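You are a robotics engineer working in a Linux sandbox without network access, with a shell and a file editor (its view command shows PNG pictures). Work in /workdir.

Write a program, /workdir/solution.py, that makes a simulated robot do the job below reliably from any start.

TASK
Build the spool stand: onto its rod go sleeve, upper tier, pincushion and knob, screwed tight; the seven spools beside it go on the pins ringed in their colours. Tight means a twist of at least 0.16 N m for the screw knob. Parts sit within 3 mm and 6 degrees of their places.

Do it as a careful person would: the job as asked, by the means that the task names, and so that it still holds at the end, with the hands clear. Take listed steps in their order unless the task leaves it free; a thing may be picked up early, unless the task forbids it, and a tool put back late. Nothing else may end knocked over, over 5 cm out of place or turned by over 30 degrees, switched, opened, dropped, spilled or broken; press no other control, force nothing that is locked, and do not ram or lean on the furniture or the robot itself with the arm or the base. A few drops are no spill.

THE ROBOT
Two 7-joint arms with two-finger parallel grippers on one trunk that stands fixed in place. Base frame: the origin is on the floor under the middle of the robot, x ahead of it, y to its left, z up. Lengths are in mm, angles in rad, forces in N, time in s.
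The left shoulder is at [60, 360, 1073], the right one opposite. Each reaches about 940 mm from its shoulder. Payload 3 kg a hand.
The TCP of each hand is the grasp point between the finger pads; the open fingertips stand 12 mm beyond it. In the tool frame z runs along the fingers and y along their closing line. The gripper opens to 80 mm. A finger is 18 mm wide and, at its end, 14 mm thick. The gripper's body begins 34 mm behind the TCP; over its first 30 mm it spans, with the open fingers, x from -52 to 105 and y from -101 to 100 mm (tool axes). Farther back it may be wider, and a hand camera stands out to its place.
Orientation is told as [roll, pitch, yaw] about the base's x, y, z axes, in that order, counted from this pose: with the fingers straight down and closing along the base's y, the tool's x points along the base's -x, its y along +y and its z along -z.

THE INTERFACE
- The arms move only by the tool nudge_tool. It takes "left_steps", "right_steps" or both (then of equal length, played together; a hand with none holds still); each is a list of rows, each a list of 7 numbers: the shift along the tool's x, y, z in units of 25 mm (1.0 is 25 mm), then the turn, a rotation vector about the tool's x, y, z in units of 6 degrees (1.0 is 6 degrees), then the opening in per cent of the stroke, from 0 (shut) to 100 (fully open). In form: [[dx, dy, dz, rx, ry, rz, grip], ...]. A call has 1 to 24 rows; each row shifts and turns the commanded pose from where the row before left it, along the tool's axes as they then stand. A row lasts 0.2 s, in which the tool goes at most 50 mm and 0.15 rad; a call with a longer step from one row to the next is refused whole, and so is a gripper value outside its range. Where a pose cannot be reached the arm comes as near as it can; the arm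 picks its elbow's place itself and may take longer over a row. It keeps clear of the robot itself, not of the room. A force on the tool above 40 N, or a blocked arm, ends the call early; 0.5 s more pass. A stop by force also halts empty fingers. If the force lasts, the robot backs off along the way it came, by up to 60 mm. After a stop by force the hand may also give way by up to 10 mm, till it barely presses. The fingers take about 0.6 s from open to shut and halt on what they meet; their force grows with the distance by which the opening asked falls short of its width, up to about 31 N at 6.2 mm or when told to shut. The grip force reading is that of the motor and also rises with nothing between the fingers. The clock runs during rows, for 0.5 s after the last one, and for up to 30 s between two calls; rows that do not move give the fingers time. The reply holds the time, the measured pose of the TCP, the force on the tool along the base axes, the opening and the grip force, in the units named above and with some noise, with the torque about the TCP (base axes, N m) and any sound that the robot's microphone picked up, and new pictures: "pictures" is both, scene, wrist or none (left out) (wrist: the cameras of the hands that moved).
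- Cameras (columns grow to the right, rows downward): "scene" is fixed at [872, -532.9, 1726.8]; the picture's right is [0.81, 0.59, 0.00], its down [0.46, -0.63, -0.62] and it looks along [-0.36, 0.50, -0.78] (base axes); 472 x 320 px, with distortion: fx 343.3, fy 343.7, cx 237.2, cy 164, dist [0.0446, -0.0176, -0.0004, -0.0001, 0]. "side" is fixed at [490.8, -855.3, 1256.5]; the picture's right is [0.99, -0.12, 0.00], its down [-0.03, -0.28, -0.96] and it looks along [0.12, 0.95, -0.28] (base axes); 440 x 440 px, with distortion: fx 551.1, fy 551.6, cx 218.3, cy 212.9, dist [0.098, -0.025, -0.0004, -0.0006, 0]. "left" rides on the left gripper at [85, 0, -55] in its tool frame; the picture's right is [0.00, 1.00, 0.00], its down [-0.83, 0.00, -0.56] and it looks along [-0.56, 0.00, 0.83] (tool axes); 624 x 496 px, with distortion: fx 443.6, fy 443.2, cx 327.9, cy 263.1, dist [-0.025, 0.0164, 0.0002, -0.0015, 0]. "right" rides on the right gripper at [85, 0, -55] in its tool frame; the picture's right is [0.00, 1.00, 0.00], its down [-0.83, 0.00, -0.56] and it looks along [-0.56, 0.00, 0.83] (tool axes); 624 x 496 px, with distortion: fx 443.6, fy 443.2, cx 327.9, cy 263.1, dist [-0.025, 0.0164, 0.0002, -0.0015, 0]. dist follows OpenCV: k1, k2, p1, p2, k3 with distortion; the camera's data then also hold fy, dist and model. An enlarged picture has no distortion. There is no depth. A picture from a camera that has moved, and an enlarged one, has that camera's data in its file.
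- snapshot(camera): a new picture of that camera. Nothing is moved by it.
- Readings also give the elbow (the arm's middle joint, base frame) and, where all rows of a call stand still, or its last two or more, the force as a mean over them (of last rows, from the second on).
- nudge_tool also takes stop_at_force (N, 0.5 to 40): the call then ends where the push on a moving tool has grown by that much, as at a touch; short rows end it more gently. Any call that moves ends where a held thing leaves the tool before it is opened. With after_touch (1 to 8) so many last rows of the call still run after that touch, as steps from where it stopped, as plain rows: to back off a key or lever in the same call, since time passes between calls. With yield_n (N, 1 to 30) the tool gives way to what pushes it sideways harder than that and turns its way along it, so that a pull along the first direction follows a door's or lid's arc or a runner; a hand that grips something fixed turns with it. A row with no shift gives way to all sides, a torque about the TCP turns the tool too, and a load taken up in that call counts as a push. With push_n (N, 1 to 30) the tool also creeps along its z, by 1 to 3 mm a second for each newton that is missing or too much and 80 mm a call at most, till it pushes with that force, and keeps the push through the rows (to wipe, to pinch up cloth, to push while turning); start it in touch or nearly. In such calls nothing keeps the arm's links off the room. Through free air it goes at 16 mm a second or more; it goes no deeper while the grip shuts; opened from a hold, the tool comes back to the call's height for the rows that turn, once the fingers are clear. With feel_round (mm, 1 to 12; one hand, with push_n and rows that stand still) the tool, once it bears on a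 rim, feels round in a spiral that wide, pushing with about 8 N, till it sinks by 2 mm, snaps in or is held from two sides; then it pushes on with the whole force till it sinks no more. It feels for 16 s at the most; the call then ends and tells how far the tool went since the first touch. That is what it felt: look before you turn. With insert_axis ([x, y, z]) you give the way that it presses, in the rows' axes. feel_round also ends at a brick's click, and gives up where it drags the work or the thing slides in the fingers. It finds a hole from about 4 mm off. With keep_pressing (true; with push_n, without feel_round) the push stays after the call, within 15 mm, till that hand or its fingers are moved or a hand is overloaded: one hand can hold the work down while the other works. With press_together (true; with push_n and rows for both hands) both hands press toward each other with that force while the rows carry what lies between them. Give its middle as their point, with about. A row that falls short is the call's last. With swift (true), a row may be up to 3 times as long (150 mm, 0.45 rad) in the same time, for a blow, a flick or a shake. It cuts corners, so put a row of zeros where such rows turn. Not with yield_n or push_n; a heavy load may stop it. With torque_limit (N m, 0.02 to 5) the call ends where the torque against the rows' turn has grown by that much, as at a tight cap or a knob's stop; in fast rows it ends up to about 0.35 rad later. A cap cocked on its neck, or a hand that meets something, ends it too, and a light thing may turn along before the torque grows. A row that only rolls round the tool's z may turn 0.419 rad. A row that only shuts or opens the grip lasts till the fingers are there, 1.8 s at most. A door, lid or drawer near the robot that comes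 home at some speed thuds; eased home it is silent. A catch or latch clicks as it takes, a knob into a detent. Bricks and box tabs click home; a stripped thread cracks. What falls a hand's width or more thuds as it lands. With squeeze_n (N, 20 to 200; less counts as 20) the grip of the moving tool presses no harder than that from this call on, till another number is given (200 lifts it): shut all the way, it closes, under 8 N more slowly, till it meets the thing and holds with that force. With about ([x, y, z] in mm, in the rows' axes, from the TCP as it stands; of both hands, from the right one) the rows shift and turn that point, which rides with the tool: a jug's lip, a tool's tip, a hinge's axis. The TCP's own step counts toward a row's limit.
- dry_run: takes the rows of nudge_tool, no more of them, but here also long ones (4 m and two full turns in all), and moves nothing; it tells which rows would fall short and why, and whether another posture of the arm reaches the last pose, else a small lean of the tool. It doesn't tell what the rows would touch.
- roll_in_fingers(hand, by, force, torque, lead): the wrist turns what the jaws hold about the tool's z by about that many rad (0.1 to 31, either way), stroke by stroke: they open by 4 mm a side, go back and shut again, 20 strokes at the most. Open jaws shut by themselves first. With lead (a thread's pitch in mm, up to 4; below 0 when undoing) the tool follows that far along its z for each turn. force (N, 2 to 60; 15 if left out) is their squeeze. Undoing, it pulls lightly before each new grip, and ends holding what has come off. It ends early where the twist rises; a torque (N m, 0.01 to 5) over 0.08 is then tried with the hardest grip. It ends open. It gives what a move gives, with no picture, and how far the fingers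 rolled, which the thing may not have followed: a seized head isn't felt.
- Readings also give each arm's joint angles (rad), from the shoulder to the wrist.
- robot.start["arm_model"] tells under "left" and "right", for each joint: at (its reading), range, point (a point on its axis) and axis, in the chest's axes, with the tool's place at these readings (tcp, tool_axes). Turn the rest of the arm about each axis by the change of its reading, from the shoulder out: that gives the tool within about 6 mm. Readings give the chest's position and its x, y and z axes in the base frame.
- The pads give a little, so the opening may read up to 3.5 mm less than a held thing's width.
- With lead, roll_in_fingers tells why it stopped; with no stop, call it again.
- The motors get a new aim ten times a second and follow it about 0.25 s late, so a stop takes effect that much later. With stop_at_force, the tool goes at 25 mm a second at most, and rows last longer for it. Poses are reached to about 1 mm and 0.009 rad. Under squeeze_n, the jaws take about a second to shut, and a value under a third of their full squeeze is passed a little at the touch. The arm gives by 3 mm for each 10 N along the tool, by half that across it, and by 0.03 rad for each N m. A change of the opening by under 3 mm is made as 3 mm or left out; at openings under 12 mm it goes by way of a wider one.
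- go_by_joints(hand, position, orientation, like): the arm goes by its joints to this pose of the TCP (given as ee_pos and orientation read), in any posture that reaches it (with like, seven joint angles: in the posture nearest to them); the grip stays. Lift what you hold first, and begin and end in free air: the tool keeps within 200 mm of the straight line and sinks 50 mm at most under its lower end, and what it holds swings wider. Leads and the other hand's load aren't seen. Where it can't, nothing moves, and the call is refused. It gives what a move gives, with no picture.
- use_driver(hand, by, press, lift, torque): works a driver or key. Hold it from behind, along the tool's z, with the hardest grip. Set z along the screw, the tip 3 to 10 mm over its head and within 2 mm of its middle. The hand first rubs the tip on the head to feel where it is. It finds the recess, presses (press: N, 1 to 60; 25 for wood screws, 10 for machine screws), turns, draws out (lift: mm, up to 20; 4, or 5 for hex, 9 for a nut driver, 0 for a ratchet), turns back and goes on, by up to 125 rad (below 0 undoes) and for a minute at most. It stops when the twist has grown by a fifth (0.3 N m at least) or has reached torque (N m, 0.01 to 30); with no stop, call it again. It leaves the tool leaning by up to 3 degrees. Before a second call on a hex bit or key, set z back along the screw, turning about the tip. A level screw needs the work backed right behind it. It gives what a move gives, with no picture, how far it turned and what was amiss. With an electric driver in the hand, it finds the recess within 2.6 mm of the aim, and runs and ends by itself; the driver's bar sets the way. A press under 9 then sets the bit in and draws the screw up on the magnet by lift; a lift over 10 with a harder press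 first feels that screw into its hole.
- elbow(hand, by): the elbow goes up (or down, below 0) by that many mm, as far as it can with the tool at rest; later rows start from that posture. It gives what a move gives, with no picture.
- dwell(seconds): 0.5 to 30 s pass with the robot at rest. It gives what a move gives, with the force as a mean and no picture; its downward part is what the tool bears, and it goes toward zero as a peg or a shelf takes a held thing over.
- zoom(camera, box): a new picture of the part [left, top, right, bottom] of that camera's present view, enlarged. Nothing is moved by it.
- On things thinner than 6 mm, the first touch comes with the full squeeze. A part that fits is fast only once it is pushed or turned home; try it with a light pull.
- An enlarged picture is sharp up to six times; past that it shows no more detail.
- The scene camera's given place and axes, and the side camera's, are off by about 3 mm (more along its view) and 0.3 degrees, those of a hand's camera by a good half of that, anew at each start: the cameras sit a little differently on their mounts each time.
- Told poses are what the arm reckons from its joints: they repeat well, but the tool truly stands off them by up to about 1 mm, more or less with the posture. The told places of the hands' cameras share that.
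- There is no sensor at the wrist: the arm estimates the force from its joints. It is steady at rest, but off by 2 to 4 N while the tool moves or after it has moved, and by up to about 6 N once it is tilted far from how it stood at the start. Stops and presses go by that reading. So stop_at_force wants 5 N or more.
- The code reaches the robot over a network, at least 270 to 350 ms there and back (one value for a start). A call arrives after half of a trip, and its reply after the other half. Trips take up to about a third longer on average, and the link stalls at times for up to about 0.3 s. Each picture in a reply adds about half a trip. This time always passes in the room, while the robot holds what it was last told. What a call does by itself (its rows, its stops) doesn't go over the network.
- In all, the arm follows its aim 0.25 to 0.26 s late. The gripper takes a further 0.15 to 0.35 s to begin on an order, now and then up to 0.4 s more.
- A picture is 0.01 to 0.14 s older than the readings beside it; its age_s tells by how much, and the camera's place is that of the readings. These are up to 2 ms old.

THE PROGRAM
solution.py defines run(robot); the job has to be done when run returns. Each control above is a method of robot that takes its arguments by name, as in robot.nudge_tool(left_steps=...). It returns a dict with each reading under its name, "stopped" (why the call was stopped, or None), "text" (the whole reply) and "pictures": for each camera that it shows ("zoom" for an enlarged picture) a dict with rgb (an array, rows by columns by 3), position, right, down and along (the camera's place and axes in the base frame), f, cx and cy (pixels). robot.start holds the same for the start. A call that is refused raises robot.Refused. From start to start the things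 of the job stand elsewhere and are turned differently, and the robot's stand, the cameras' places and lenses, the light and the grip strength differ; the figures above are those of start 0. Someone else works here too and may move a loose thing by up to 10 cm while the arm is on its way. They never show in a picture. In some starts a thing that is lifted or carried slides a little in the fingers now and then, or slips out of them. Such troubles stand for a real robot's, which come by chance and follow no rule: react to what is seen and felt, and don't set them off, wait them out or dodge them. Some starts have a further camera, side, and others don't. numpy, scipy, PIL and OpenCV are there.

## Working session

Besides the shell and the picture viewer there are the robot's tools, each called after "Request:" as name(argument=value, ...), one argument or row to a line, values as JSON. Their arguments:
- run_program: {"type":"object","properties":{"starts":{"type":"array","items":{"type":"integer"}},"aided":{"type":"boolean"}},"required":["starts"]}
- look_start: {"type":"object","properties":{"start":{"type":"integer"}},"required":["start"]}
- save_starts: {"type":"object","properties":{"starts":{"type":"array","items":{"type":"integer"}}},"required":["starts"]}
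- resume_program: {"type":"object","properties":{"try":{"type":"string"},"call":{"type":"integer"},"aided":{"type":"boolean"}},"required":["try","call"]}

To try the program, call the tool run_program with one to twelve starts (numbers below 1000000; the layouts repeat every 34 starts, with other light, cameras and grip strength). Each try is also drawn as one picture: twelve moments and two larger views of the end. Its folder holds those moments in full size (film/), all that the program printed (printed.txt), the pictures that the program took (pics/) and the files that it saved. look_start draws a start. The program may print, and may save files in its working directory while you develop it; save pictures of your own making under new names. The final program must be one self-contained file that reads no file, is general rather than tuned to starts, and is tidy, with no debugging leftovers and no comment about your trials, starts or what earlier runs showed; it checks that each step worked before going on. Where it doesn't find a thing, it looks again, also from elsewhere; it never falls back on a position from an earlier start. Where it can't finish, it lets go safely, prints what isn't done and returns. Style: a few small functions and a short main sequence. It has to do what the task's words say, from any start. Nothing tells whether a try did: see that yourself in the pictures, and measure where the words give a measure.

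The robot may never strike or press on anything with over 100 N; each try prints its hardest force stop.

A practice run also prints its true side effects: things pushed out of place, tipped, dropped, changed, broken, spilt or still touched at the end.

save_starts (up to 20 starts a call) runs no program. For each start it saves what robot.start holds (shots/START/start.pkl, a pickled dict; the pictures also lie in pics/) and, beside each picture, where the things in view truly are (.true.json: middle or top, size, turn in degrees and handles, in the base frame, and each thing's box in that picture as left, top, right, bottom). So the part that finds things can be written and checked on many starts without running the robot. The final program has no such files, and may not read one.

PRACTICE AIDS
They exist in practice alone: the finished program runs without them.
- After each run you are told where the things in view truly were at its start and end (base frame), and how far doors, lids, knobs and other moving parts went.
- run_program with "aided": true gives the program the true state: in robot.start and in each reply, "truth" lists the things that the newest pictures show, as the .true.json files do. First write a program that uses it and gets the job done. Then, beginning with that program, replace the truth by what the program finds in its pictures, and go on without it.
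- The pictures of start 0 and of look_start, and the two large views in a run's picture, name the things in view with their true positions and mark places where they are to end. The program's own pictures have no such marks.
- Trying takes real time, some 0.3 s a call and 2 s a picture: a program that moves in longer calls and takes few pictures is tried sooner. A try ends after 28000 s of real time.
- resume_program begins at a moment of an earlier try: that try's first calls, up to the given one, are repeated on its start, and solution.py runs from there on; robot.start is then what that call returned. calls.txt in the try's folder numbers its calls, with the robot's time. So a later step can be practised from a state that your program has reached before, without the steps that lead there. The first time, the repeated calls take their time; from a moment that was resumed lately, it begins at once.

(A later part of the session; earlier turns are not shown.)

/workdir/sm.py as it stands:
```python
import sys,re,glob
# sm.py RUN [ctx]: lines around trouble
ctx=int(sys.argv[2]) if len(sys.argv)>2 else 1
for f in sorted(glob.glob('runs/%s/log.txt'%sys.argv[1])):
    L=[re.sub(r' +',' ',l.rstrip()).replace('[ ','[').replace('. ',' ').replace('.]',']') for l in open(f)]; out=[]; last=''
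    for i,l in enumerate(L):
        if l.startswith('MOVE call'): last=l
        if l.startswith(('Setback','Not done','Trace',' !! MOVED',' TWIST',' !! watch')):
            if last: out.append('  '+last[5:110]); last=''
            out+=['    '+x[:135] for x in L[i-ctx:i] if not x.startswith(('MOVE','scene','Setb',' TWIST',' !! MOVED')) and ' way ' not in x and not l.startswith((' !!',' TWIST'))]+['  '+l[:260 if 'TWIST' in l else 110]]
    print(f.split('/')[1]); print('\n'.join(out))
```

```bash
cd /workdir && for s in 91 92 98 100 101 69 93 89; do python sm.py "020_start$s" 2 | grep -v "watch" | cut -c1-190; done
```

```text
020_start91
  call 207 purple spool seat left take [753 257 947 -15 0] leave [660 -12 1033 -52 0] cost 1
  Setback: stopped in row 5 (left hand): the held thing left the tool; the commanded pose is now the measured on
  call 359 knob seat left take [606 -143 927 22 0] leave [639 21 1087 0 0] cost 5
   TWIST False 30:0.18 30:0.20 27:0.22 23:0.12 20:0.11 16:0.17 13:0.18 9:0.08 6:0.27 2:0.22 -2:0.19 -5:0.11 -9:0.15 -13:0.06 -16:0.32 -19:0.42 -23:0.44 -26:0.44 -28:0.04
   TWIST True 30:0.29 30:0.29 29:0.15S 26:0.54 23:0.33 19:0.18 15:0.28 12:0.47 9:0.50 5:0.47 1:0.43 -3:0.29 -6:0.23 -10:0.25 -14:0.03 -17:-0.03S -18:-0.18S -18:-0.01
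  Setback: the base is not where it was
020_start92
  call 55 sleeve seat right take [584 -120 956 -98 -70] leave [727 28 980 -90 -70] cost 10
  Setback: the sleeve does not go onto its seat
  call 151 white spool seat left take [771 256 947 8 40] leave [750 76 971 -45 40] cost 13
  Setback: stopped in row 7 (left hand): the held thing left the tool; the commanded pose is now the measured on
  call 473 knob seat left take [605 -45 927 0 0] leave [727 35 1087 0 0] cost 6
   TWIST True 30:-0.01 30:-0.01 27:0.27 23:0.34 20:0.35 16:0.36 13:0.34 9:0.14 5:0.40 2:0.34 1:0.29
020_start98
  call 326 knob seat right take [636 -222 927 0 0] leave [764 -216 1087 0 0] cost 5
   TWIST True 30:-0.05 30:-0.09 27:0.13 23:0.25 20:0.18 16:0.22 13:0.07 9:0.15 6:0.22 2:0.21 -1:-0.18S -2:-0.16S -1:-0.06
  Setback: the base is not where it was
020_start100
  call 38 base PARK left take [795 80 1068 0 20] leave [752 76 1068 0 20] cost 1
  Setback: something is under the base
  call 402 knob seat left take [661 -97 927 0 0] leave [757 78 1087 0 0] cost 7
   TWIST True 30:0.06 30:0.01 27:0.21S 24:0.37 20:0.39 17:0.47 13:0.47 10:0.59 6:0.74 5:0.14
020_start101
  call 70 red spool seat right take [679 220 948 98 45] leave [763 -44 972 90 45] cost 6
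  Setback: the red spool is not where it was
  call 275 orange spool seat left take [588 121 947 0 0] leave [746 30 1033 60 0] cost 2
  Setback: stopped in row 6 (left hand): the held thing left the tool; the commanded pose is now the measured on
  call 347 purple spool seat left take [645 136 947 0 30] leave [691 -6 1033 0 30] cost 2
  Setback: stopped in row 3 (left hand): the held thing left the tool; the commanded pose is now the measured on
  call 450 knob seat right take [571 -254 927 0 0] leave [730 -6 1087 0 0] cost 9
   TWIST True 30:0.02 30:0.05 27:0.20 23:0.22 20:0.27 16:0.25 12:0.27 9:0.14 5:0.15 1:0.09 -2:0.17 -5:0.36 -9:0.41 -12:0.47 -13:0.14
020_start69
  call 310 pincushion seat right take [590 -214 927 0 0] leave [691 -70 1065 0 0] cost 0
  Setback: the pincushion is not where it was
  call 380 knob seat right take [644 -392 927 0 0] leave [691 -70 1087 0 0] cost 5
   TWIST True 30:0.35 30:0.35 27:0.63 24:0.71 20:0.72 16:0.60 13:0.78 10:0.71 6:0.64 5:0.21
020_start93
  call 178 white spool seat left take [781 127 947 -15 30] leave [642 -40 971 -15 30] cost 2
  Setback: the white spool is not where it was
  call 383 knob seat right take [581 -288 927 0 0] leave [671 -74 1087 0 0] cost 5
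   TWIST True 30:-0.05 30:-0.01 27:0.15 23:0.14 20:0.15 16:0.25 13:0.25 9:0.30 6:0.41 2:0.40 1:0.03
020_start89
  call 116 yellow spool seat left take [305 535 947 68 -35] leave [555 403 971 30 -35] cost 5
  Setback: the fingers missed the yellow spool
  call 376 knob seat left take [713 397 927 8 0] leave [503 407 1087 0 0] cost 5
   TWIST True 30:-0.06 30:-0.04 27:0.09 23:0.14 20:0.12 16:0.20 13:0.28 9:0.12 5:0.21 2:0.26 -2:0.20 -6:0.19 -9:-0.04 -13:0.13 -15:-0.08S -16:0.02S -16:0.03
```

```bash
cd /workdir && ls && wc -l src/*.py
```

```text
ca.py
cl.py
common.py
cv.py
dev.py
devdrop.py
devtail.py
e1.py
e2.py
ed.py
feas.py
fing.py
geo.py
lay.py
lib.py
load.py
log.txt
mk.sh
mont.py
o1.txt
o2.txt
pics
plan_test.py
prof.py
rl.py
runs
scenes.py
shots
sm.py
solution.py
src
src_v1
start0
sv.py
t1.py
t13.py
t14.py
t15.py
t16.py
t17.py
t18.py
t19.py
t2.py
t20.py
t21.py
t22.py
t4.py
t5.py
t6.py
t7.py
t8.py
t9.py
tile.py
v
   24 src/a_head.py
  163 src/b_kin.py
  131 src/c_arm.py
  176 src/d_eye.py
  198 src/e_parts.py
  259 src/f_find.py
  178 src/g_plan.py
  211 src/h_order.py
   66 src/hw_watch.py
  310 src/i_work.py
   92 src/j_main.py
 1808 total
```

```bash
cd /workdir && cat src/a_head.py src/b_kin.py src/c_arm.py
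```

```text
"""Builds the spool stand.

Both hand cameras survey the counter. Each part is then moved by a grip that is planned
against a model of the arm and of everything seen, lined up by eye, lowered under a
force guard and checked in its seat. Lengths are in mm, angles in degrees unless noted.
"""
from collections import Counter
from contextlib import suppress
from copy import copy, deepcopy
from dataclasses import dataclass, field, replace
from functools import cached_property
from itertools import accumulate, product, takewhile

import cv2
import numpy as np
from scipy import ndimage
from scipy.optimize import linear_sum_assignment
from scipy.spatial.transform import Rotation

UP = np.array([0.0, 0.0, 1.0])
POINTING_DOWN = np.diag([-1.0, 1.0, -1.0])
HANDS = ("left", "right")

COUNTER = 910.0

# ---------------------------------------------------------------- poses and kinematics
# A pose is [x, y, z, yaw, tilt]. The closing line stays level; the tilt swings the
# fingers away from the camera's side (above 0) or toward it (below 0).

def heading(yaw):
    """Level unit vectors at these bearings."""
    a = np.radians(yaw)
    return np.stack([np.cos(a), np.sin(a), np.zeros_like(a)], -1)


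def bearing(v):
    return np.degrees(np.arctan2(v[..., 1], v[..., 0]))


def wrap(angle):
    return (angle + 180.0) % 360.0 - 180.0


def tool_axes(poses):
    """Rotation matrices of the tool at these poses."""
    poses = np.asarray(poses, float)
    ahead, tilt = heading(poses[..., 3]), np.radians(poses[..., 4:5])
    sin, cos = np.sin(tilt), np.cos(tilt)
    return np.stack([-cos * ahead - sin * UP, np.cross(UP, ahead), sin * ahead - cos * UP], -1)


def steps_between(a, b, stride, turn):
    gap = np.abs(np.asarray(b) - a)
    return int(max(1, np.ceil(np.max(np.linalg.norm(gap[..., :3], axis=-1)) / stride),
                   np.ceil(np.max(np.linalg.norm(gap[..., 3:], axis=-1)) / turn)))


class Kinematics:
    """One arm's joint chain; every method works on a batch of postures."""

    def __init__(self, model, chest):
        self.at = np.array(model["at"])
        self.low, self.high = np.array(model["range"]).T
        self.points = np.array(model["point"]) + chest
        self.axes = np.array(model["axis"]) / np.linalg.norm(model["axis"], axis=1)[:, None]
        self.tcp = np.array(model["tcp"]) + chest
        self.tool = np.array(model["tool_axes"]).T
        self.side = np.sign(model["point"][0][1])
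        self.shoulder, self.skews = self.points[0], np.cross(np.eye(3), self.axes[:, None])

    def forward(self, q):
        """TCP, tool axes, joint points and joint axes."""
        angles = (q - self.at)[..., None, None]
        turn = np.eye(3) + np.sin(angles) * self.skews + (1 - np.cos(angles)) * (self.skews @ self.skews)
        for joint in range(1, 7):
            turn[:, joint] = turn[:, joint - 1] @ turn[:, joint]
        links = np.einsum("njab,jb->nja", turn, np.diff([*self.points, self.tcp], axis=0))
        ends = self.shoulder + np.cumsum(links, 1)
        return ends[:, -1], turn[:, -1] @ self.tool, ends - links, np.einsum("njab,jb->nja", turn, self.axes)

    def track(self, q, poses, rounds=2):
        """Postures at the poses by least joint motion, as the arm moves, and the miss in mm."""
        goal = tool_axes(poses)
        for left in range(rounds, -1, -1):
            tcp, tool, points, axes = self.forward(q)
            error = np.concatenate([(poses[:, :3] - tcp) / 1000,
                                    0.5 * np.cross(tool, goal, axis=1).sum(2)], 1)
            if not left:
                return q, 1000 * np.linalg.norm(error * [1, 1, 1, 0.2, 0.2, 0.2], axis=1)
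            jacobian = np.concatenate([np.cross(axes, (tcp[:, None] - points) / 1000), axes], 2)
            gram = jacobian.transpose(0, 2, 1) @ jacobian + 2e-5 * np.eye(6)
            step = (jacobian @ np.linalg.solve(gram, error[..., None]))[..., 0]
            q = q + step * np.minimum(1, 0.35 / (np.abs(step).max(1, keepdims=True) + 1e-9))

    def follow(self, q, start, end, stride, turn):
        """Yields pose, posture and ease (below 0: out of reach) along straight moves."""
        count = steps_between(start, end, stride, turn)
        for i in range(1, count + 1):
            poses = start + (end - start) * i / count
            q, miss = self.track(q, poses, 4 if i == count else 2)
            yield poses, q, np.where(miss < (1 if i == count else 12), self.ease(q), -1.0)

    def ease(self, q):
        """Radians to spare before a joint limit or a stretched elbow."""
        spare = np.minimum(q - self.low, self.high - q).min(1) - 0.06
        return np.minimum(spare, q[:, 3] - 0.6)

    def spheres(self, q):
        """Centres and radii of balls that cover the wrist and forearm."""
        tcp, tool, points, axes = self.forward(q)
        wrist, inward, back = points[:, 4], -self.side * axes[:, 5], -tool[:, :, 2]
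        forearm = axes[:, 4] * np.sign(np.sum(axes[:, 4] * (points[:, 3] - wrist), 1))[:, None]
        balls = [(tcp + back * d, 47) for d in (165, 205, 235)]
        balls += [(wrist + forearm * d, 58) for d in (0, 70, 150, 230, 310, 384)]
        balls += [(wrist + forearm * d + inward * s, 52) for d in (0, 80, 160) for s in (-20, 75)]
        return np.stack([c for c, _ in balls], 1), np.array([r for _, r in balls], float)


# ---------------------------------------------------------------- clearance

def outline(corners, y_from, y_to, spacing=4.0):
    """Bars [x, z, y_from, y_to] along the tool's y that trace a line in its x-z plane."""
    bars = []
    for a, b in zip(corners[:-1], corners[1:]):
        count = int(np.ceil(np.hypot(b[0] - a[0], b[1] - a[1]) / spacing))
        bars += [[x, z, y_from, y_to] for x, z in np.linspace(a, b, count, endpoint=False)]
    return bars + [[*corners[-1], y_from, y_to]]


HAND_BODY = np.array(
    outline([(-31, -107), (-25, -70), (-19, -34), (19, -34), (25, -70), (31, -107)], -102, 102, 6)
    + outline([(-52, -82), (-52, -45), (-22, -45)], -17, 17, 5)
    + outline([(87, -82), (109, -70), (95, -48), (74, -62), (87, -82)], -13, 13, 7)
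    + outline([(78, -70), (28, -87)], -6, 6, 6)
    + outline([(-44, -150), (-44, -108)], -20, 20, 14) + outline([(44, -150), (44, -108)], -20, 20, 14)
    + outline([(-33, -145), (-33, -108), (33, -108), (33, -145)], -92, 100, 22))
HAND_BALLS = np.array([[0, y, z, 40] for y in (-70, 0, 70) for z in (-65, -115)]
                      + [[0, -25, -12, 25], [0, 25, -12, 25], [90, 0, -65, 22], [55, 0, -75, 18]])


def finger_bars(opening):
    half = opening / 2
    tip, root = [(-9, -9), (-9, 12), (9, 12), (9, -9)], [(-10, -34), (-10, -16), (10, -16), (10, -34)]
    return np.array(outline(tip, half, half + 15, 7) + outline(tip, -half - 15, -half, 7)
                    + outline(root, half + 6, half + 26, 10) + outline(root, -half - 26, -half - 6, 10))


def gap(beside, above):
    """Distance to a post from the level gap to its side and the height over its top."""
    return np.where((beside > 0) & (above > 0), np.hypot(beside, above), np.maximum(beside, above))


def room_among(points, posts):
    """Level distance from each point to the nearest of the posts [x, y, radius, top]."""
    return (np.linalg.norm(points[:, None, :2] - posts[:, :2], axis=2) - posts[:, 2]).min(1, initial=999)


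def bars_clearance(bars, poses, posts, enough=15.0):
    """Least distance from the bars, at each pose, to the posts, up to `enough`."""
    poses, posts = poses.astype(np.float32), posts.astype(np.float32)
    x, z, y_from, y_to = bars.astype(np.float32).T
    tilt, yaw = np.radians(poses[:, 4:5]), np.radians(poses[:, 3:4])
    ahead = z * np.sin(tilt) - x * np.cos(tilt)
    height = poses[:, 2:3] - z * np.cos(tilt) - x * np.sin(tilt)
    dx, dy = posts[:, 0] - poses[:, 0:1], posts[:, 1] - poses[:, 1:2]
    forward, side = dx * np.cos(yaw) + dy * np.sin(yaw), dy * np.cos(yaw) - dx * np.sin(yaw)
    slack = posts[:, 2] + enough
    at, post = np.nonzero((np.abs(side) < y_to.max() + slack) & (posts[:, 3] > height.min(1, keepdims=True) - enough)
                          & (forward > ahead.min(1, keepdims=True) - slack)
                          & (forward < ahead.max(1, keepdims=True) + slack))
    least = np.full(len(poses), enough)
    for first in range(0, len(at), 2000):
        i, j = at[first:first + 2000], post[first:first + 2000]
        aside = side[i, j][:, None]
        beside = np.hypot(ahead[i] - forward[i, j][:, None], aside - np.clip(aside, y_from, y_to)) - posts[j, 2:3]
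        np.minimum.at(least, i, gap(beside, height[i] - posts[j, 3:4]).min(1))
    return least


def balls_clearance(centres, radii, posts):
    """Least distance from each set of balls to the posts and the counter."""
    least = np.full(len(centres), 999.0)
    for (x, y, z), radius in zip(centres.transpose(1, 2, 0)[..., None], radii):
        near = posts[(posts[:, 3] > z.min() - radius - 20) & (posts[:, 0] - posts[:, 2] < x.max() + radius + 20)]
        gaps = gap(np.hypot(x - near[:, 0], y - near[:, 1]) - near[:, 2], z - near[:, 3])
        least = np.minimum(least, np.hstack([gaps, z - COUNTER]).min(1) - radius)
    return least

# ---------------------------------------------------------------- driving the arms

TOUCH = 6.0    # N
PITCH = 1.25


class Setback(Exception):
    """A step did not work; the scene has to be looked at again."""


class Arm:
    """Moves one arm and keeps track of the pose that it has been told to hold."""

    def __init__(self, robot, hand):
        self.robot, self.hand, self.reply = robot, hand, robot.start
        self.kin = Kinematics(robot.start["arm_model"][hand], np.array(robot.start["chest position"]))
        self.rest_posture = np.array([0.0, -1.1, 0.0, 2.4, 0.0, 1.842, 0.0])
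        self.rest = np.array([*self.kin.forward(self.rest_posture[None])[0][0], 0.0, 0.0])
        self.opening, self.camera = 80.0, HandCamera()
        self.load, self.load_pose = None, None
        self.aim, self.trail = np.zeros(5), []
        self.adopt_pose()

    def read(self, name):
        return np.array(self.reply[f"{self.hand}_{name}"], float)

    def axes(self):
        return Rotation.from_euler("xyz", self.read("orientation")).as_matrix() @ POINTING_DOWN

    def adopt_pose(self):
        """Takes the measured pose as the one told, after the arm has moved by itself."""
        self.aim_axes = axes = self.axes()
        yaw = self.aim[3] + wrap(bearing(axes[:, 1]) - 90 - self.aim[3])
        tilt = np.degrees(np.arctan2(axes[:, 2] @ heading(yaw), -axes[2, 2]))
        self.aim = np.array([*self.read("ee_pos"), yaw, tilt])

    def nudge(self, rows, **options):
        grip = float(np.clip(self.opening / 0.8, 0, 100))
        steps = [[*map(float, row), grip] for row in rows]
        self.reply = self.robot.nudge_tool(**{f"{self.hand}_steps": steps}, **options)
        if self.load:
            place, axes = self.load_pose
            self.load.put(self.read("ee_pos") + self.axes() @ place, self.axes() @ axes)
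        return self.reply["stopped"]

    def hold(self, part):
        """From now on the part follows the tool in the model."""
        self.load = part
        self.load_pose = self.axes().T @ (part.place - self.read("ee_pos")), self.axes().T @ part.axes

    def cylinders(self):
        """Upright cylinders that cover the arm and its hand."""
        q = self.read("joint angles")[None]
        (centres,), radii = self.kin.spheres(q)
        hand = self.read("ee_pos") + HAND_BALLS[:, :3] @ self.axes().T
        centres = np.vstack([centres, hand, np.linspace(self.kin.shoulder, self.read("elbow"), 4)])
        radii = np.concatenate([radii, HAND_BALLS[:, 3], np.full(4, 75)])
        return np.column_stack([centres[:, :2], radii, centres[:, 2] - radii, centres[:, 2] + radii])

    def picture(self):
        self.nudge([np.zeros(6)], pictures="both")
        return self.camera.picture(self.reply["pictures"][self.hand], self.read("ee_pos"), self.axes(),
                                   self.read("opening"))

    def can_reach(self, pose):
        way = self.kin.follow(self.read("joint angles")[None], self.aim, np.array([pose]), 45, 10)
        return all(ease > 0.05 for _, _, ease in way)

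    def rows_to(self, poses):
        rows, place, axes = [], self.aim[:3], self.aim_axes
        for pose, next_axes in zip(poses, tool_axes(poses)):
            turn = Rotation.from_matrix(axes.T @ next_axes).as_rotvec(degrees=True)
            rows.append([*(axes.T @ (pose[:3] - place) / 25), *(turn / 6)])
            place, axes = pose[:3], next_axes
        return rows

    def move(self, *waypoints, stride=35.0, **options):
        """Goes straight from waypoint to waypoint; returns why it was stopped, or None."""
        poses, last = [], self.aim
        for point in np.array(waypoints, float):
            if not np.allclose(point, last) or len(waypoints) == 1:
                poses += list(np.linspace(last, point, steps_between(last, point, stride, 7.0) + 1)[1:])
            last = point
        for first in range(0, len(poses), 24):
            leg, start = np.array(poses[first:first + 24]), self.aim
            stopped = self.nudge(self.rows_to(leg), **options)
            self.aim, self.aim_axes = leg[-1], tool_axes(leg[-1])
            if stopped and "row's line" in stopped:
                way = leg[-1] - start
                self.aim = start + way * ((self.read("ee_pos") - start[:3]) @ way[:3]) / (way[:3] @ way[:3])
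            elif stopped or np.linalg.norm(self.read("ee_pos") - self.aim[:3]) > 10:
                self.aim = min(leg, key=lambda pose: np.linalg.norm(pose[:3] - self.read("ee_pos")))
                self.adopt_pose()
                raise Setback(stopped or f"the {self.hand} arm was held up on its way")
            if stopped:
                return stopped
        return None

    def shift(self, by, **options):
        return self.move(self.aim + [*by, 0, 0], **options)

    def set_opening(self, opening):
        self.opening = opening
        self.nudge([np.zeros(6)])

    def lower(self, *waypoints, force=TOUCH):
        """Goes down until something pushes back, passing over a touch that is gone at once; True if it got there."""
        waypoints = list(waypoints)
        for _ in range(4):
            start = self.aim
            if not self.move(*waypoints, stop_at_force=force) or np.linalg.norm(self.aim - start) < 1.5:
                break
            waypoints = [point for point in waypoints[:-1] if point[2] < self.aim[2]] + waypoints[-1:]
        return np.linalg.norm(self.aim - waypoints[-1]) < 2

    def roll(self, by):
        """Turns a screw part by so many radians at the most; returns how far, and whether something ended it."""
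        q = self.read("joint angles")
        self.reply = self.robot.roll_in_fingers(hand=self.hand, by=by, force=20, torque=0.08 if by > 0 else 0.6,
                                                lead=PITCH * np.sign(by))
        turn = (self.read("joint angles") - q) @ self.kin.forward(q[None])[3][0] @ UP
        self.aim, self.opening = self.aim + [0, 0, 0, np.degrees(turn), 0], float(self.read("opening"))
        self.adopt_pose()
        return self.reply["fingers rolled"], bool(self.reply["stopped"])

    def take_rest_posture(self):
        self.reply = self.robot.go_by_joints(hand=self.hand, position=self.rest[:3].tolist(),
                                             orientation=[0.0, 0.0, 0.0], like=self.rest_posture.tolist())
        self.aim, self.aim_axes, self.trail = self.rest.copy(), tool_axes(self.rest), []
```

```bash
cd /workdir && cat src/d_eye.py src/e_parts.py
```

```text
# ---------------------------------------------------------------- pictures and edge fitting

def unit(v):
    return v / (np.linalg.norm(v, axis=-1, keepdims=True) + 1e-9)


def lookup(image, pixels):
    """The image's values at these pixel positions (any shape), zero outside."""
    flat = pixels.reshape(-1, 2).astype(np.float32)
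    grid = np.resize(flat, (len(flat) // 1024 + 1, 1024, 2))
    values = cv2.remap(image, grid, None, cv2.INTER_LINEAR).reshape(-1, *image.shape[2:])
    return values[:len(flat)].reshape(pixels.shape[:-1] + image.shape[2:])


def edge_field(rgb, faint=5.0):
    """Per pixel the cosine and sine of twice the edge normal's angle, fading with contrast."""
    smooth = cv2.GaussianBlur(rgb, (0, 0), 0.8)
    du, dv = (cv2.Sobel(smooth, -1, *order, scale=1 / 8) for order in ((1, 0), (0, 1)))
    uu, vv, uv = (du * du).sum(2), (dv * dv).sum(2), (du * dv).sum(2)
    return np.dstack([uu - vv, 2 * uv]) / (uu + vv + faint ** 2)[..., None]


def doubled(normals):
    u, v = normals[..., 0], normals[..., 1]
    return np.stack([u * u - v * v, 2 * u * v], -1)


class Camera:
    """A pinhole with lens distortion; `usable` is 0 at the border and on the fingers."""

    def __init__(self, position, axes, lens):
        self.position, self.axes, self.lens = position, axes, lens
        self.usable = np.pad(np.ones(np.array(lens["rgb"].shape[:2]) - 6, np.float32), 3)

    def pixels(self, points):
        x, y, depth = np.moveaxis((points - self.position) @ self.axes.T, -1, 0)
        x, y = (np.clip(v / np.maximum(depth, 1.0), -2, 2) for v in (x, y))
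        (k1, k2, p1, p2, _), lens, r2 = self.lens["dist"], self.lens, x * x + y * y
        grow = 1 + k1 * r2 + k2 * r2 * r2
        return np.stack([lens["cx"] + lens["f"] * (x * grow + 2 * p1 * x * y + p2 * (r2 + 2 * x * x)),
                         lens["cy"] + lens["fy"] * (y * grow + 2 * p2 * x * y + p1 * (r2 + 2 * y * y))], -1)

    def mask_fingers(self, tcp, axes, opening):
        half = opening / 2
        for side in (-1, 1):
            for box in (((-10, 10), (half - 1, half + 15), (-11, 13)), ((-11, 11), (half + 6, half + 27), (-36, -9))):
                corners = np.array(list(product(*box))) * [1, side, 1]
                outline_px = self.pixels(tcp + corners @ axes.T).round().astype(np.int32)
                cv2.fillConvexPoly(self.usable, cv2.convexHull(outline_px), 0)
        self.usable = cv2.erode(self.usable, np.ones((5, 5)))

    def shows(self, pixels):
        return lookup(self.usable, pixels) > 0.99


class Picture(Camera):
    def __init__(self, shot, position, tint=1.0):
        super().__init__(position, np.array([shot[k] for k in ("right", "down", "along")]), shot)
        self.rgb = (shot["rgb"] / tint).astype(np.float32)

    @cached_property
    def field(self):
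        return cv2.GaussianBlur(edge_field(self.rgb), (0, 0), 1.0)

    def edge_steps(self, pixels, normals, span=7):
        """Offsets along each normal and the weight of a colour step there."""
        offsets = np.arange(-span - 1.0, span + 1.5, 0.5)
        line = pixels[:, None] + offsets[:, None] * normals[:, None]
        along = normals[:, None, ::-1] * [1, -1]
        colours = sum(lookup(self.rgb, line + k * along) for k in (-1, 0, 1)) / 3
        slope = np.linalg.norm(ndimage.gaussian_filter1d(colours, 1.6, axis=1, order=1), axis=2) * 2
        before, here, after = slope[:, :-2], slope[:, 1:-1], slope[:, 2:]
        peak = (here > before) & (here >= after)
        centre = 0.25 * (after - before) / np.maximum(2 * here - before - after, 1e-6)
        return offsets[1:-1] + np.where(peak, centre, 0), peak * here ** 2 / (here ** 2 + 6.0 ** 2)


def edge_samples(picture, points, tangents, origin, freedoms):
    """Pixels and normals of edge points, and how the pixels move with each freedom."""
    pixels = picture.pixels(points)
    normals = unit(picture.pixels(points + 0.1 * tangents) - pixels)[:, ::-1] * [1, -1]
    motion = freedoms[:, :3] + np.cross(np.radians(freedoms[:, 3:]), (points - origin)[:, None])
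    return pixels, normals, (picture.pixels(points[:, None] + 0.01 * motion) - pixels[:, None]) / 0.01


def coarse_match(pictures, samples, reach):
    """The grid point, within `reach` of the first freedoms, where the edge directions agree best."""
    gain = np.abs(np.vstack([flow for _, _, flow in samples])).mean(0).max(1)
    ticks = [np.linspace(-r, r, 2 * min(int(r * g / 2.5) + 1, 40) + 1) for r, g in zip(reach, gain)]
    grid = np.array(list(product(*ticks)), np.float32)
    votes = -1e-3 * np.linalg.norm(grid, axis=1)
    for picture, (pixels, normals, flow) in zip(pictures, samples):
        moved = pixels.astype(np.float32) + np.tensordot(grid, flow[:, :len(reach)].astype(np.float32), (1, 1))
        votes += lookup(picture.field, moved).reshape(len(grid), -1) @ doubled(normals).ravel()
    return grid[np.argmax(votes)]


def fine_match(pictures, samples):
    """Robust least squares over all freedoms; also gives the share of edges that were met."""
    slopes = np.vstack([np.einsum("nkd,nd->nk", flow, normals) for _, normals, flow in samples])
    offsets, strength = map(np.vstack, zip(*(picture.edge_steps(pixels, normals)
                                             for picture, (pixels, normals, _) in zip(pictures, samples))))
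    amounts = np.zeros(slopes.shape[1])
    for width in np.geomspace(3.0, 1.0, 10):
        miss = offsets - (slopes @ amounts)[:, None]
        weight = strength * np.exp(-0.5 * (miss / width) ** 2)
        weight /= np.maximum(weight.sum(1, keepdims=True), 1)
        met = weight.sum(1)
        amounts += np.linalg.solve((slopes.T * met) @ slopes + 4 * np.eye(len(amounts)),
                                   slopes.T @ (weight * miss).sum(1) - 4 * amounts)
    return amounts, met.mean()


def align(pictures, edges, place, axes, freedoms, reach):
    """Moves a body until its edges lie on those in the pictures.

    `edges(picture, place, axes)` gives the visible edge points and tangents. A freedom is a
    shift and a turn; the first ones are searched within `reach`. Returns the place, the axes
    and the share of edges met (0 where too little is in view).
    """
    freedoms, share = np.array(freedoms, float), 0.0
    for stage in ("coarse", "fine", "fine"):
        samples = [edge_samples(picture, *edges(picture, place, axes), place, freedoms) for picture in pictures]
        if sum(len(pixels) for pixels, _, _ in samples) < 20:
            return place, axes, 0.0
        if stage == "coarse":
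            twist = coarse_match(pictures, samples, reach) @ freedoms[:len(reach)]
        else:
            amounts, share = fine_match(pictures, samples)
            twist = amounts @ freedoms
        place, axes = place + twist[:3], Rotation.from_rotvec(twist[3:], degrees=True).as_matrix() @ axes
    return place, axes, share


def shifts(directions):
    return [[*direction, 0, 0, 0] for direction in directions]


def turns(directions):
    return [[0, 0, 0, *direction] for direction in directions]


# Edges of a fully open finger that its hand's camera sees, in the tool frame.
FINGER_EDGES = np.array([[(9, 54.2, 7.6), (9, 54.1, -4.6)], [(9, 49.2, 7.6), (9, 49.25, -4.6)],
                         [(9, 48, -5.4), (9, 41, -5.35)], [(8, 48.2, -5.4), (-8, 48.35, -5.15)],
                         [(9, 53, 9.5), (9, 41, 9.45)], [(-9, 47, -5.2), (-9, 41, -5.1)]])
CAMERA_MOUNT = np.array([85.0, 0.0, -55.0])


class HandCamera:
    """Learns its true place on the tool and its colour cast from the open fingers in view."""

    def __init__(self):
        self.mounts, self.greys = [], []

    def learn(self, shot, tcp, axes):
        lines = np.vstack([FINGER_EDGES, FINGER_EDGES * [1, -1, 1]])
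        points = np.linspace(lines[:, 0], lines[:, 1], 12).reshape(-1, 3)
        tangents = np.tile(unit(lines[:, 1] - lines[:, 0]), (12, 1))
        picture = Picture(shot, tcp + axes @ CAMERA_MOUNT)
        place, _, share = align([picture], lambda _, at, turn: (at + points @ turn.T, tangents @ turn.T),
                                tcp, axes, shifts(2 * picture.axes), [2.5, 2.5, 4])
        if share > 0.55:
            pads = np.array(list(product([9], [-47, -45, -43, 43, 45, 47], range(-3, 7))))
            self.mounts.append(CAMERA_MOUNT + axes.T @ (tcp - place))
            self.greys.append(lookup(picture.rgb, picture.pixels(place + pads @ axes.T)).mean(0))

    def picture(self, shot, tcp, axes, opening):
        if opening > 79 and len(self.mounts) < 12:
            self.learn(shot, tcp, axes)
        grey = np.mean(self.greys or [np.ones(3)], 0)
        picture = Picture(shot, tcp + axes @ np.median(self.mounts or [CAMERA_MOUNT], 0), grey / grey.mean())
        picture.mask_fingers(tcp, axes, opening)
        return picture


# ---------------------------------------------------------------- the parts
# A shape is a list of upright cylinders [x, y, radius, bottom, top] over the part's foot.
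# A flat one is a circle drawn on the part: a bore's mouth or a coloured ring.

RING = 18.3
PIN_LENGTH = 31.0
ON_ITS_SIDE = np.array([[0.0, 0.0, 1.0], [0.0, 1.0, 0.0], [-1.0, 0.0, 0.0]])


def pin_places(count, radius):
    return radius * heading(np.arange(count) * 360.0 / count)


def pinned(count, radius, deck):
    return [row for x, y, _ in pin_places(count, radius)
            for row in ([x, y, RING, deck, deck], [x, y, 3, deck, deck + PIN_LENGTH])]


def stacked(*rings):
    return [[0, 0, *ring] for ring in rings]


@dataclass(frozen=True, eq=False)
class Kind:
    shape: np.ndarray
    face: tuple            # radius and height of the round face that it is found by
    swatch: tuple          # radius and height at which its colour is read
    width: float           # of the place where the fingers take it
    hold: float            # height of the TCP over its foot
    tilts: tuple           # of the grips to choose from
    pins: tuple = ()       # count, radius and deck height

    def __deepcopy__(self, memo):
        return self

    @property
    def height(self):
        return self.shape[:, 4].max()

    @property
    def radius(self):
        return self.shape[:, 2].max()


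BASE = Kind(np.array(stacked((68, 0, 24), (4, 24, 172)) + pinned(4, 47, 24)), (68, 24), (17, 24),
            8, 158, (0, 20, 40, -20, -40, -60), (4, 47, 24))
TIER = Kind(np.array(stacked((58, 0, 8), (10.5, 8, 60), (4.5, 60, 60)) + pinned(3, 38, 8)), (58, 8), (17, 8),
            21, 53, (35, 40, 45, -35, -42, -50, 0, 20), (3, 38, 8))
SLEEVE = Kind(np.array(stacked((7.85, 0, 54), (5.3, 54, 54))), (7.85, 54), (6.5, 54),
              15.5, 46, (-65, -70, -75, -80, 0, 15, 30, 40, 45, -20, -35, -50, -60))
CUSHION = Kind(np.array(stacked((20, 0, 4), (24, 4, 15), (21.3, 15, 20.2), (4.5, 22, 22))), (23, 14), (12, 22),
               47, 17, (0, 10, 20, 30, -15, -30, -45))
KNOB = Kind(np.array(stacked((7.9, 0, 6), (14.8, 6, 6.1), (13.9, 6, 15.8), (12.4, 16.5, 16.5))), (14.7, 14), (5, 19),
            29.5, 17, (0, 15, 25, 35, -20, -35, -50))
SPOOL = Kind(np.array(stacked((16, 0, 2.7), (15.4, 2.7, 42.2), (16, 42.2, 45), (4.5, 45, 45))), (16, 45), (15.6, 22),
             31, 37, (0, 10, 20, 30, 40, 45, -20, -35, -50, -60, -65, -70))

THREAD_HUES = {"red": 1, "orange": 25, "yellow": 52, "green": 130, "blue": -140, "purple": -88, "white": None}
# Name: kind and hue (None is white). Big things come first, as they rule out look-alikes.
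WANTED = {"base": (BASE, 31), "tier": (TIER, 31), "pincushion": (CUSHION, -38),
          **{f"{colour} spool": (SPOOL, hue) for colour, hue in THREAD_HUES.items()},
          "knob": (KNOB, None), "sleeve": (SLEEVE, 48)}


def upright(yaw):
    return Rotation.from_euler("z", yaw, degrees=True).as_matrix()


@dataclass(eq=False)
class Part:
    name: str
    kind: Kind
    place: np.ndarray          # of its foot
    axes: np.ndarray = field(default_factory=lambda: np.eye(3))
    host: "Part" = None
    seat: np.ndarray = None    # where its foot belongs, in the host's frame
    riders: list = field(default_factory=list)

    @property
    def mounted(self):
        return bool(self.host) and self in self.host.riders

    @property
    def lying(self):
        return self.axes[2, 2] < 0.7

    @property
    def middle(self):
        return self.place + self.axes[:, 2] * self.kind.height / 2

    def family(self):
        """The part and all that it carries."""
        return [self, *(part for rider in self.riders for part in rider.family())]

    def put(self, place, axes):
        turn = axes @ self.axes.T
        for rider in self.family()[1:]:
            rider.place, rider.axes = place + turn @ (rider.place - self.place), turn @ rider.axes
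        self.place, self.axes = place, axes

    def stand_at(self, place):
        self.put(place, upright(bearing(self.axes[:, 1]) - 90))

    def mount(self):
        self.stand_at(self.host.place + self.host.axes @ self.seat)
        self.host.riders.append(self)

    def whole_shape(self):
        shapes = [part.kind.shape.copy() for part in self.family()]
        for part, shape in zip(self.family(), shapes):
            feet = (part.place + shape[:, :2] @ part.axes[:, :2].T - self.place) @ self.axes
            shape[:, :2], shape[:, 3:] = feet[:, :2], shape[:, 3:] + feet[:, 2:]
        return np.vstack(shapes)


def posts_of(parts):
    """Upright posts [x, y, radius, top] that cover the parts."""
    posts = [np.zeros((0, 4))]
    for part in parts:
        kind = part.kind
        shape = kind.shape[kind.shape[:, 4] > kind.shape[:, 3]]
        tops, radii = part.place + shape[:, [0, 1, 4]] @ part.axes.T, shape[:, 2]
        if part.lying:
            tops = part.place + np.linspace(5, kind.height - 5, 5)[:, None] * part.axes[:, 2] + kind.radius * UP
            radii = np.full(5, kind.radius + 1)
        posts.append(np.column_stack([tops[:, :2], radii, tops[:, 2]]))
    return np.vstack(posts)


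def hidden(points, eye, shape):
    """Which points lie behind or inside the shape's cylinders, as seen from the eye."""
    x, y, radius, bottom, top = shape[shape[:, 4] > shape[:, 3]].T
    ray = (eye - points)[:, None]
    rise = np.where(np.abs(ray[..., 2]) < 1e-6, 1e-6, ray[..., 2])
    ends = np.stack([bottom + 0.3 - points[:, 2:], top - 0.3 - points[:, 2:]]) / rise
    first, last = np.maximum(ends.min(0), 0), np.minimum(ends.max(0), 1)
    offset = np.stack([x, y], -1) - points[:, None, :2]
    nearest = np.clip((offset * ray[..., :2]).sum(2) / ((ray[..., :2] ** 2).sum(2) + 1e-9), first, last)
    passing = np.linalg.norm(offset - nearest[..., None] * ray[..., :2], axis=2)
    return ((first < last) & (passing < radius - 0.3)).any(1)


def contours(shape, eye):
    """Points and tangents on the rims and side outlines of a shape, as seen from the eye."""
    points, tangents = [], []
    for x, y, radius, bottom, top in shape:
        outward = heading(np.linspace(0, 360, int(12 + 6 * radius ** 0.7), endpoint=False))
        for z in {bottom, top}:
            points.append([x, y, z] + radius * outward)
            tangents.append(np.cross(UP, outward))
        toward = eye[:2] - [x, y]
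        spread = np.degrees(np.arccos(min(radius / (np.linalg.norm(toward) + 1e-9), 1.0)))
        heights = np.arange(bottom + 2, top - 1, 2.0)[:, None]
        for side in heading(bearing(toward) + np.array([-spread, spread])):
            points.append([x, y, 0] + radius * side + heights * UP)
            tangents.append(np.tile(UP, (len(heights), 1)))
    return np.vstack(points), np.vstack(tangents)


def in_sight(camera, points, parts):
    seen = camera.shows(camera.pixels(points))
    for part in parts:
        eye = (camera.position - part.place) @ part.axes
        seen &= ~hidden((points - part.place) @ part.axes, eye, part.kind.shape)
    return seen


def edges_of(shape, others):
    """The edge function, for `align`, of a shape that the other parts may hide."""
    def edges(camera, place, axes):
        eye = (camera.position - place) @ axes
        points, tangents = contours(shape, eye)
        open_view = ~hidden(points, eye, shape)
        points, tangents = place + points[open_view] @ axes.T, tangents[open_view] @ axes.T
        crosswise = np.linalg.norm(np.cross(tangents, unit(points - camera.position)), axis=1) > 0.25
        seen = crosswise & in_sight(camera, points, others)
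        return points[seen], tangents[seen]
    return edges


def edges_among(part, parts):
    return edges_of(part.whole_shape(), [other for other in parts if other not in part.family()])


def in_view(pictures, part, parts):
    """Whether the pictures show enough of a part's place to tell if it is there."""
    return sum(len(edges_among(part, parts)(picture, part.place, part.axes)[0]) for picture in pictures) >= 40


def locate(pictures, part, parts, reach, swing=2.0):
    """Fits a part, with all that it carries, on the level where it is: place, axes, share."""
    freedoms, reaches = shifts(2 * np.eye(3)[:2]), [reach / 2] * 2
    if part.kind.pins or part.lying:
        about_middle = np.cross(np.radians(2 * UP), part.place - part.middle)
        freedoms, reaches = freedoms + [[*about_middle, *2 * UP]], reaches + [swing / 2] * (swing > 2)
    return align(pictures, edges_among(part, parts), part.place, part.axes, freedoms, reaches)
```

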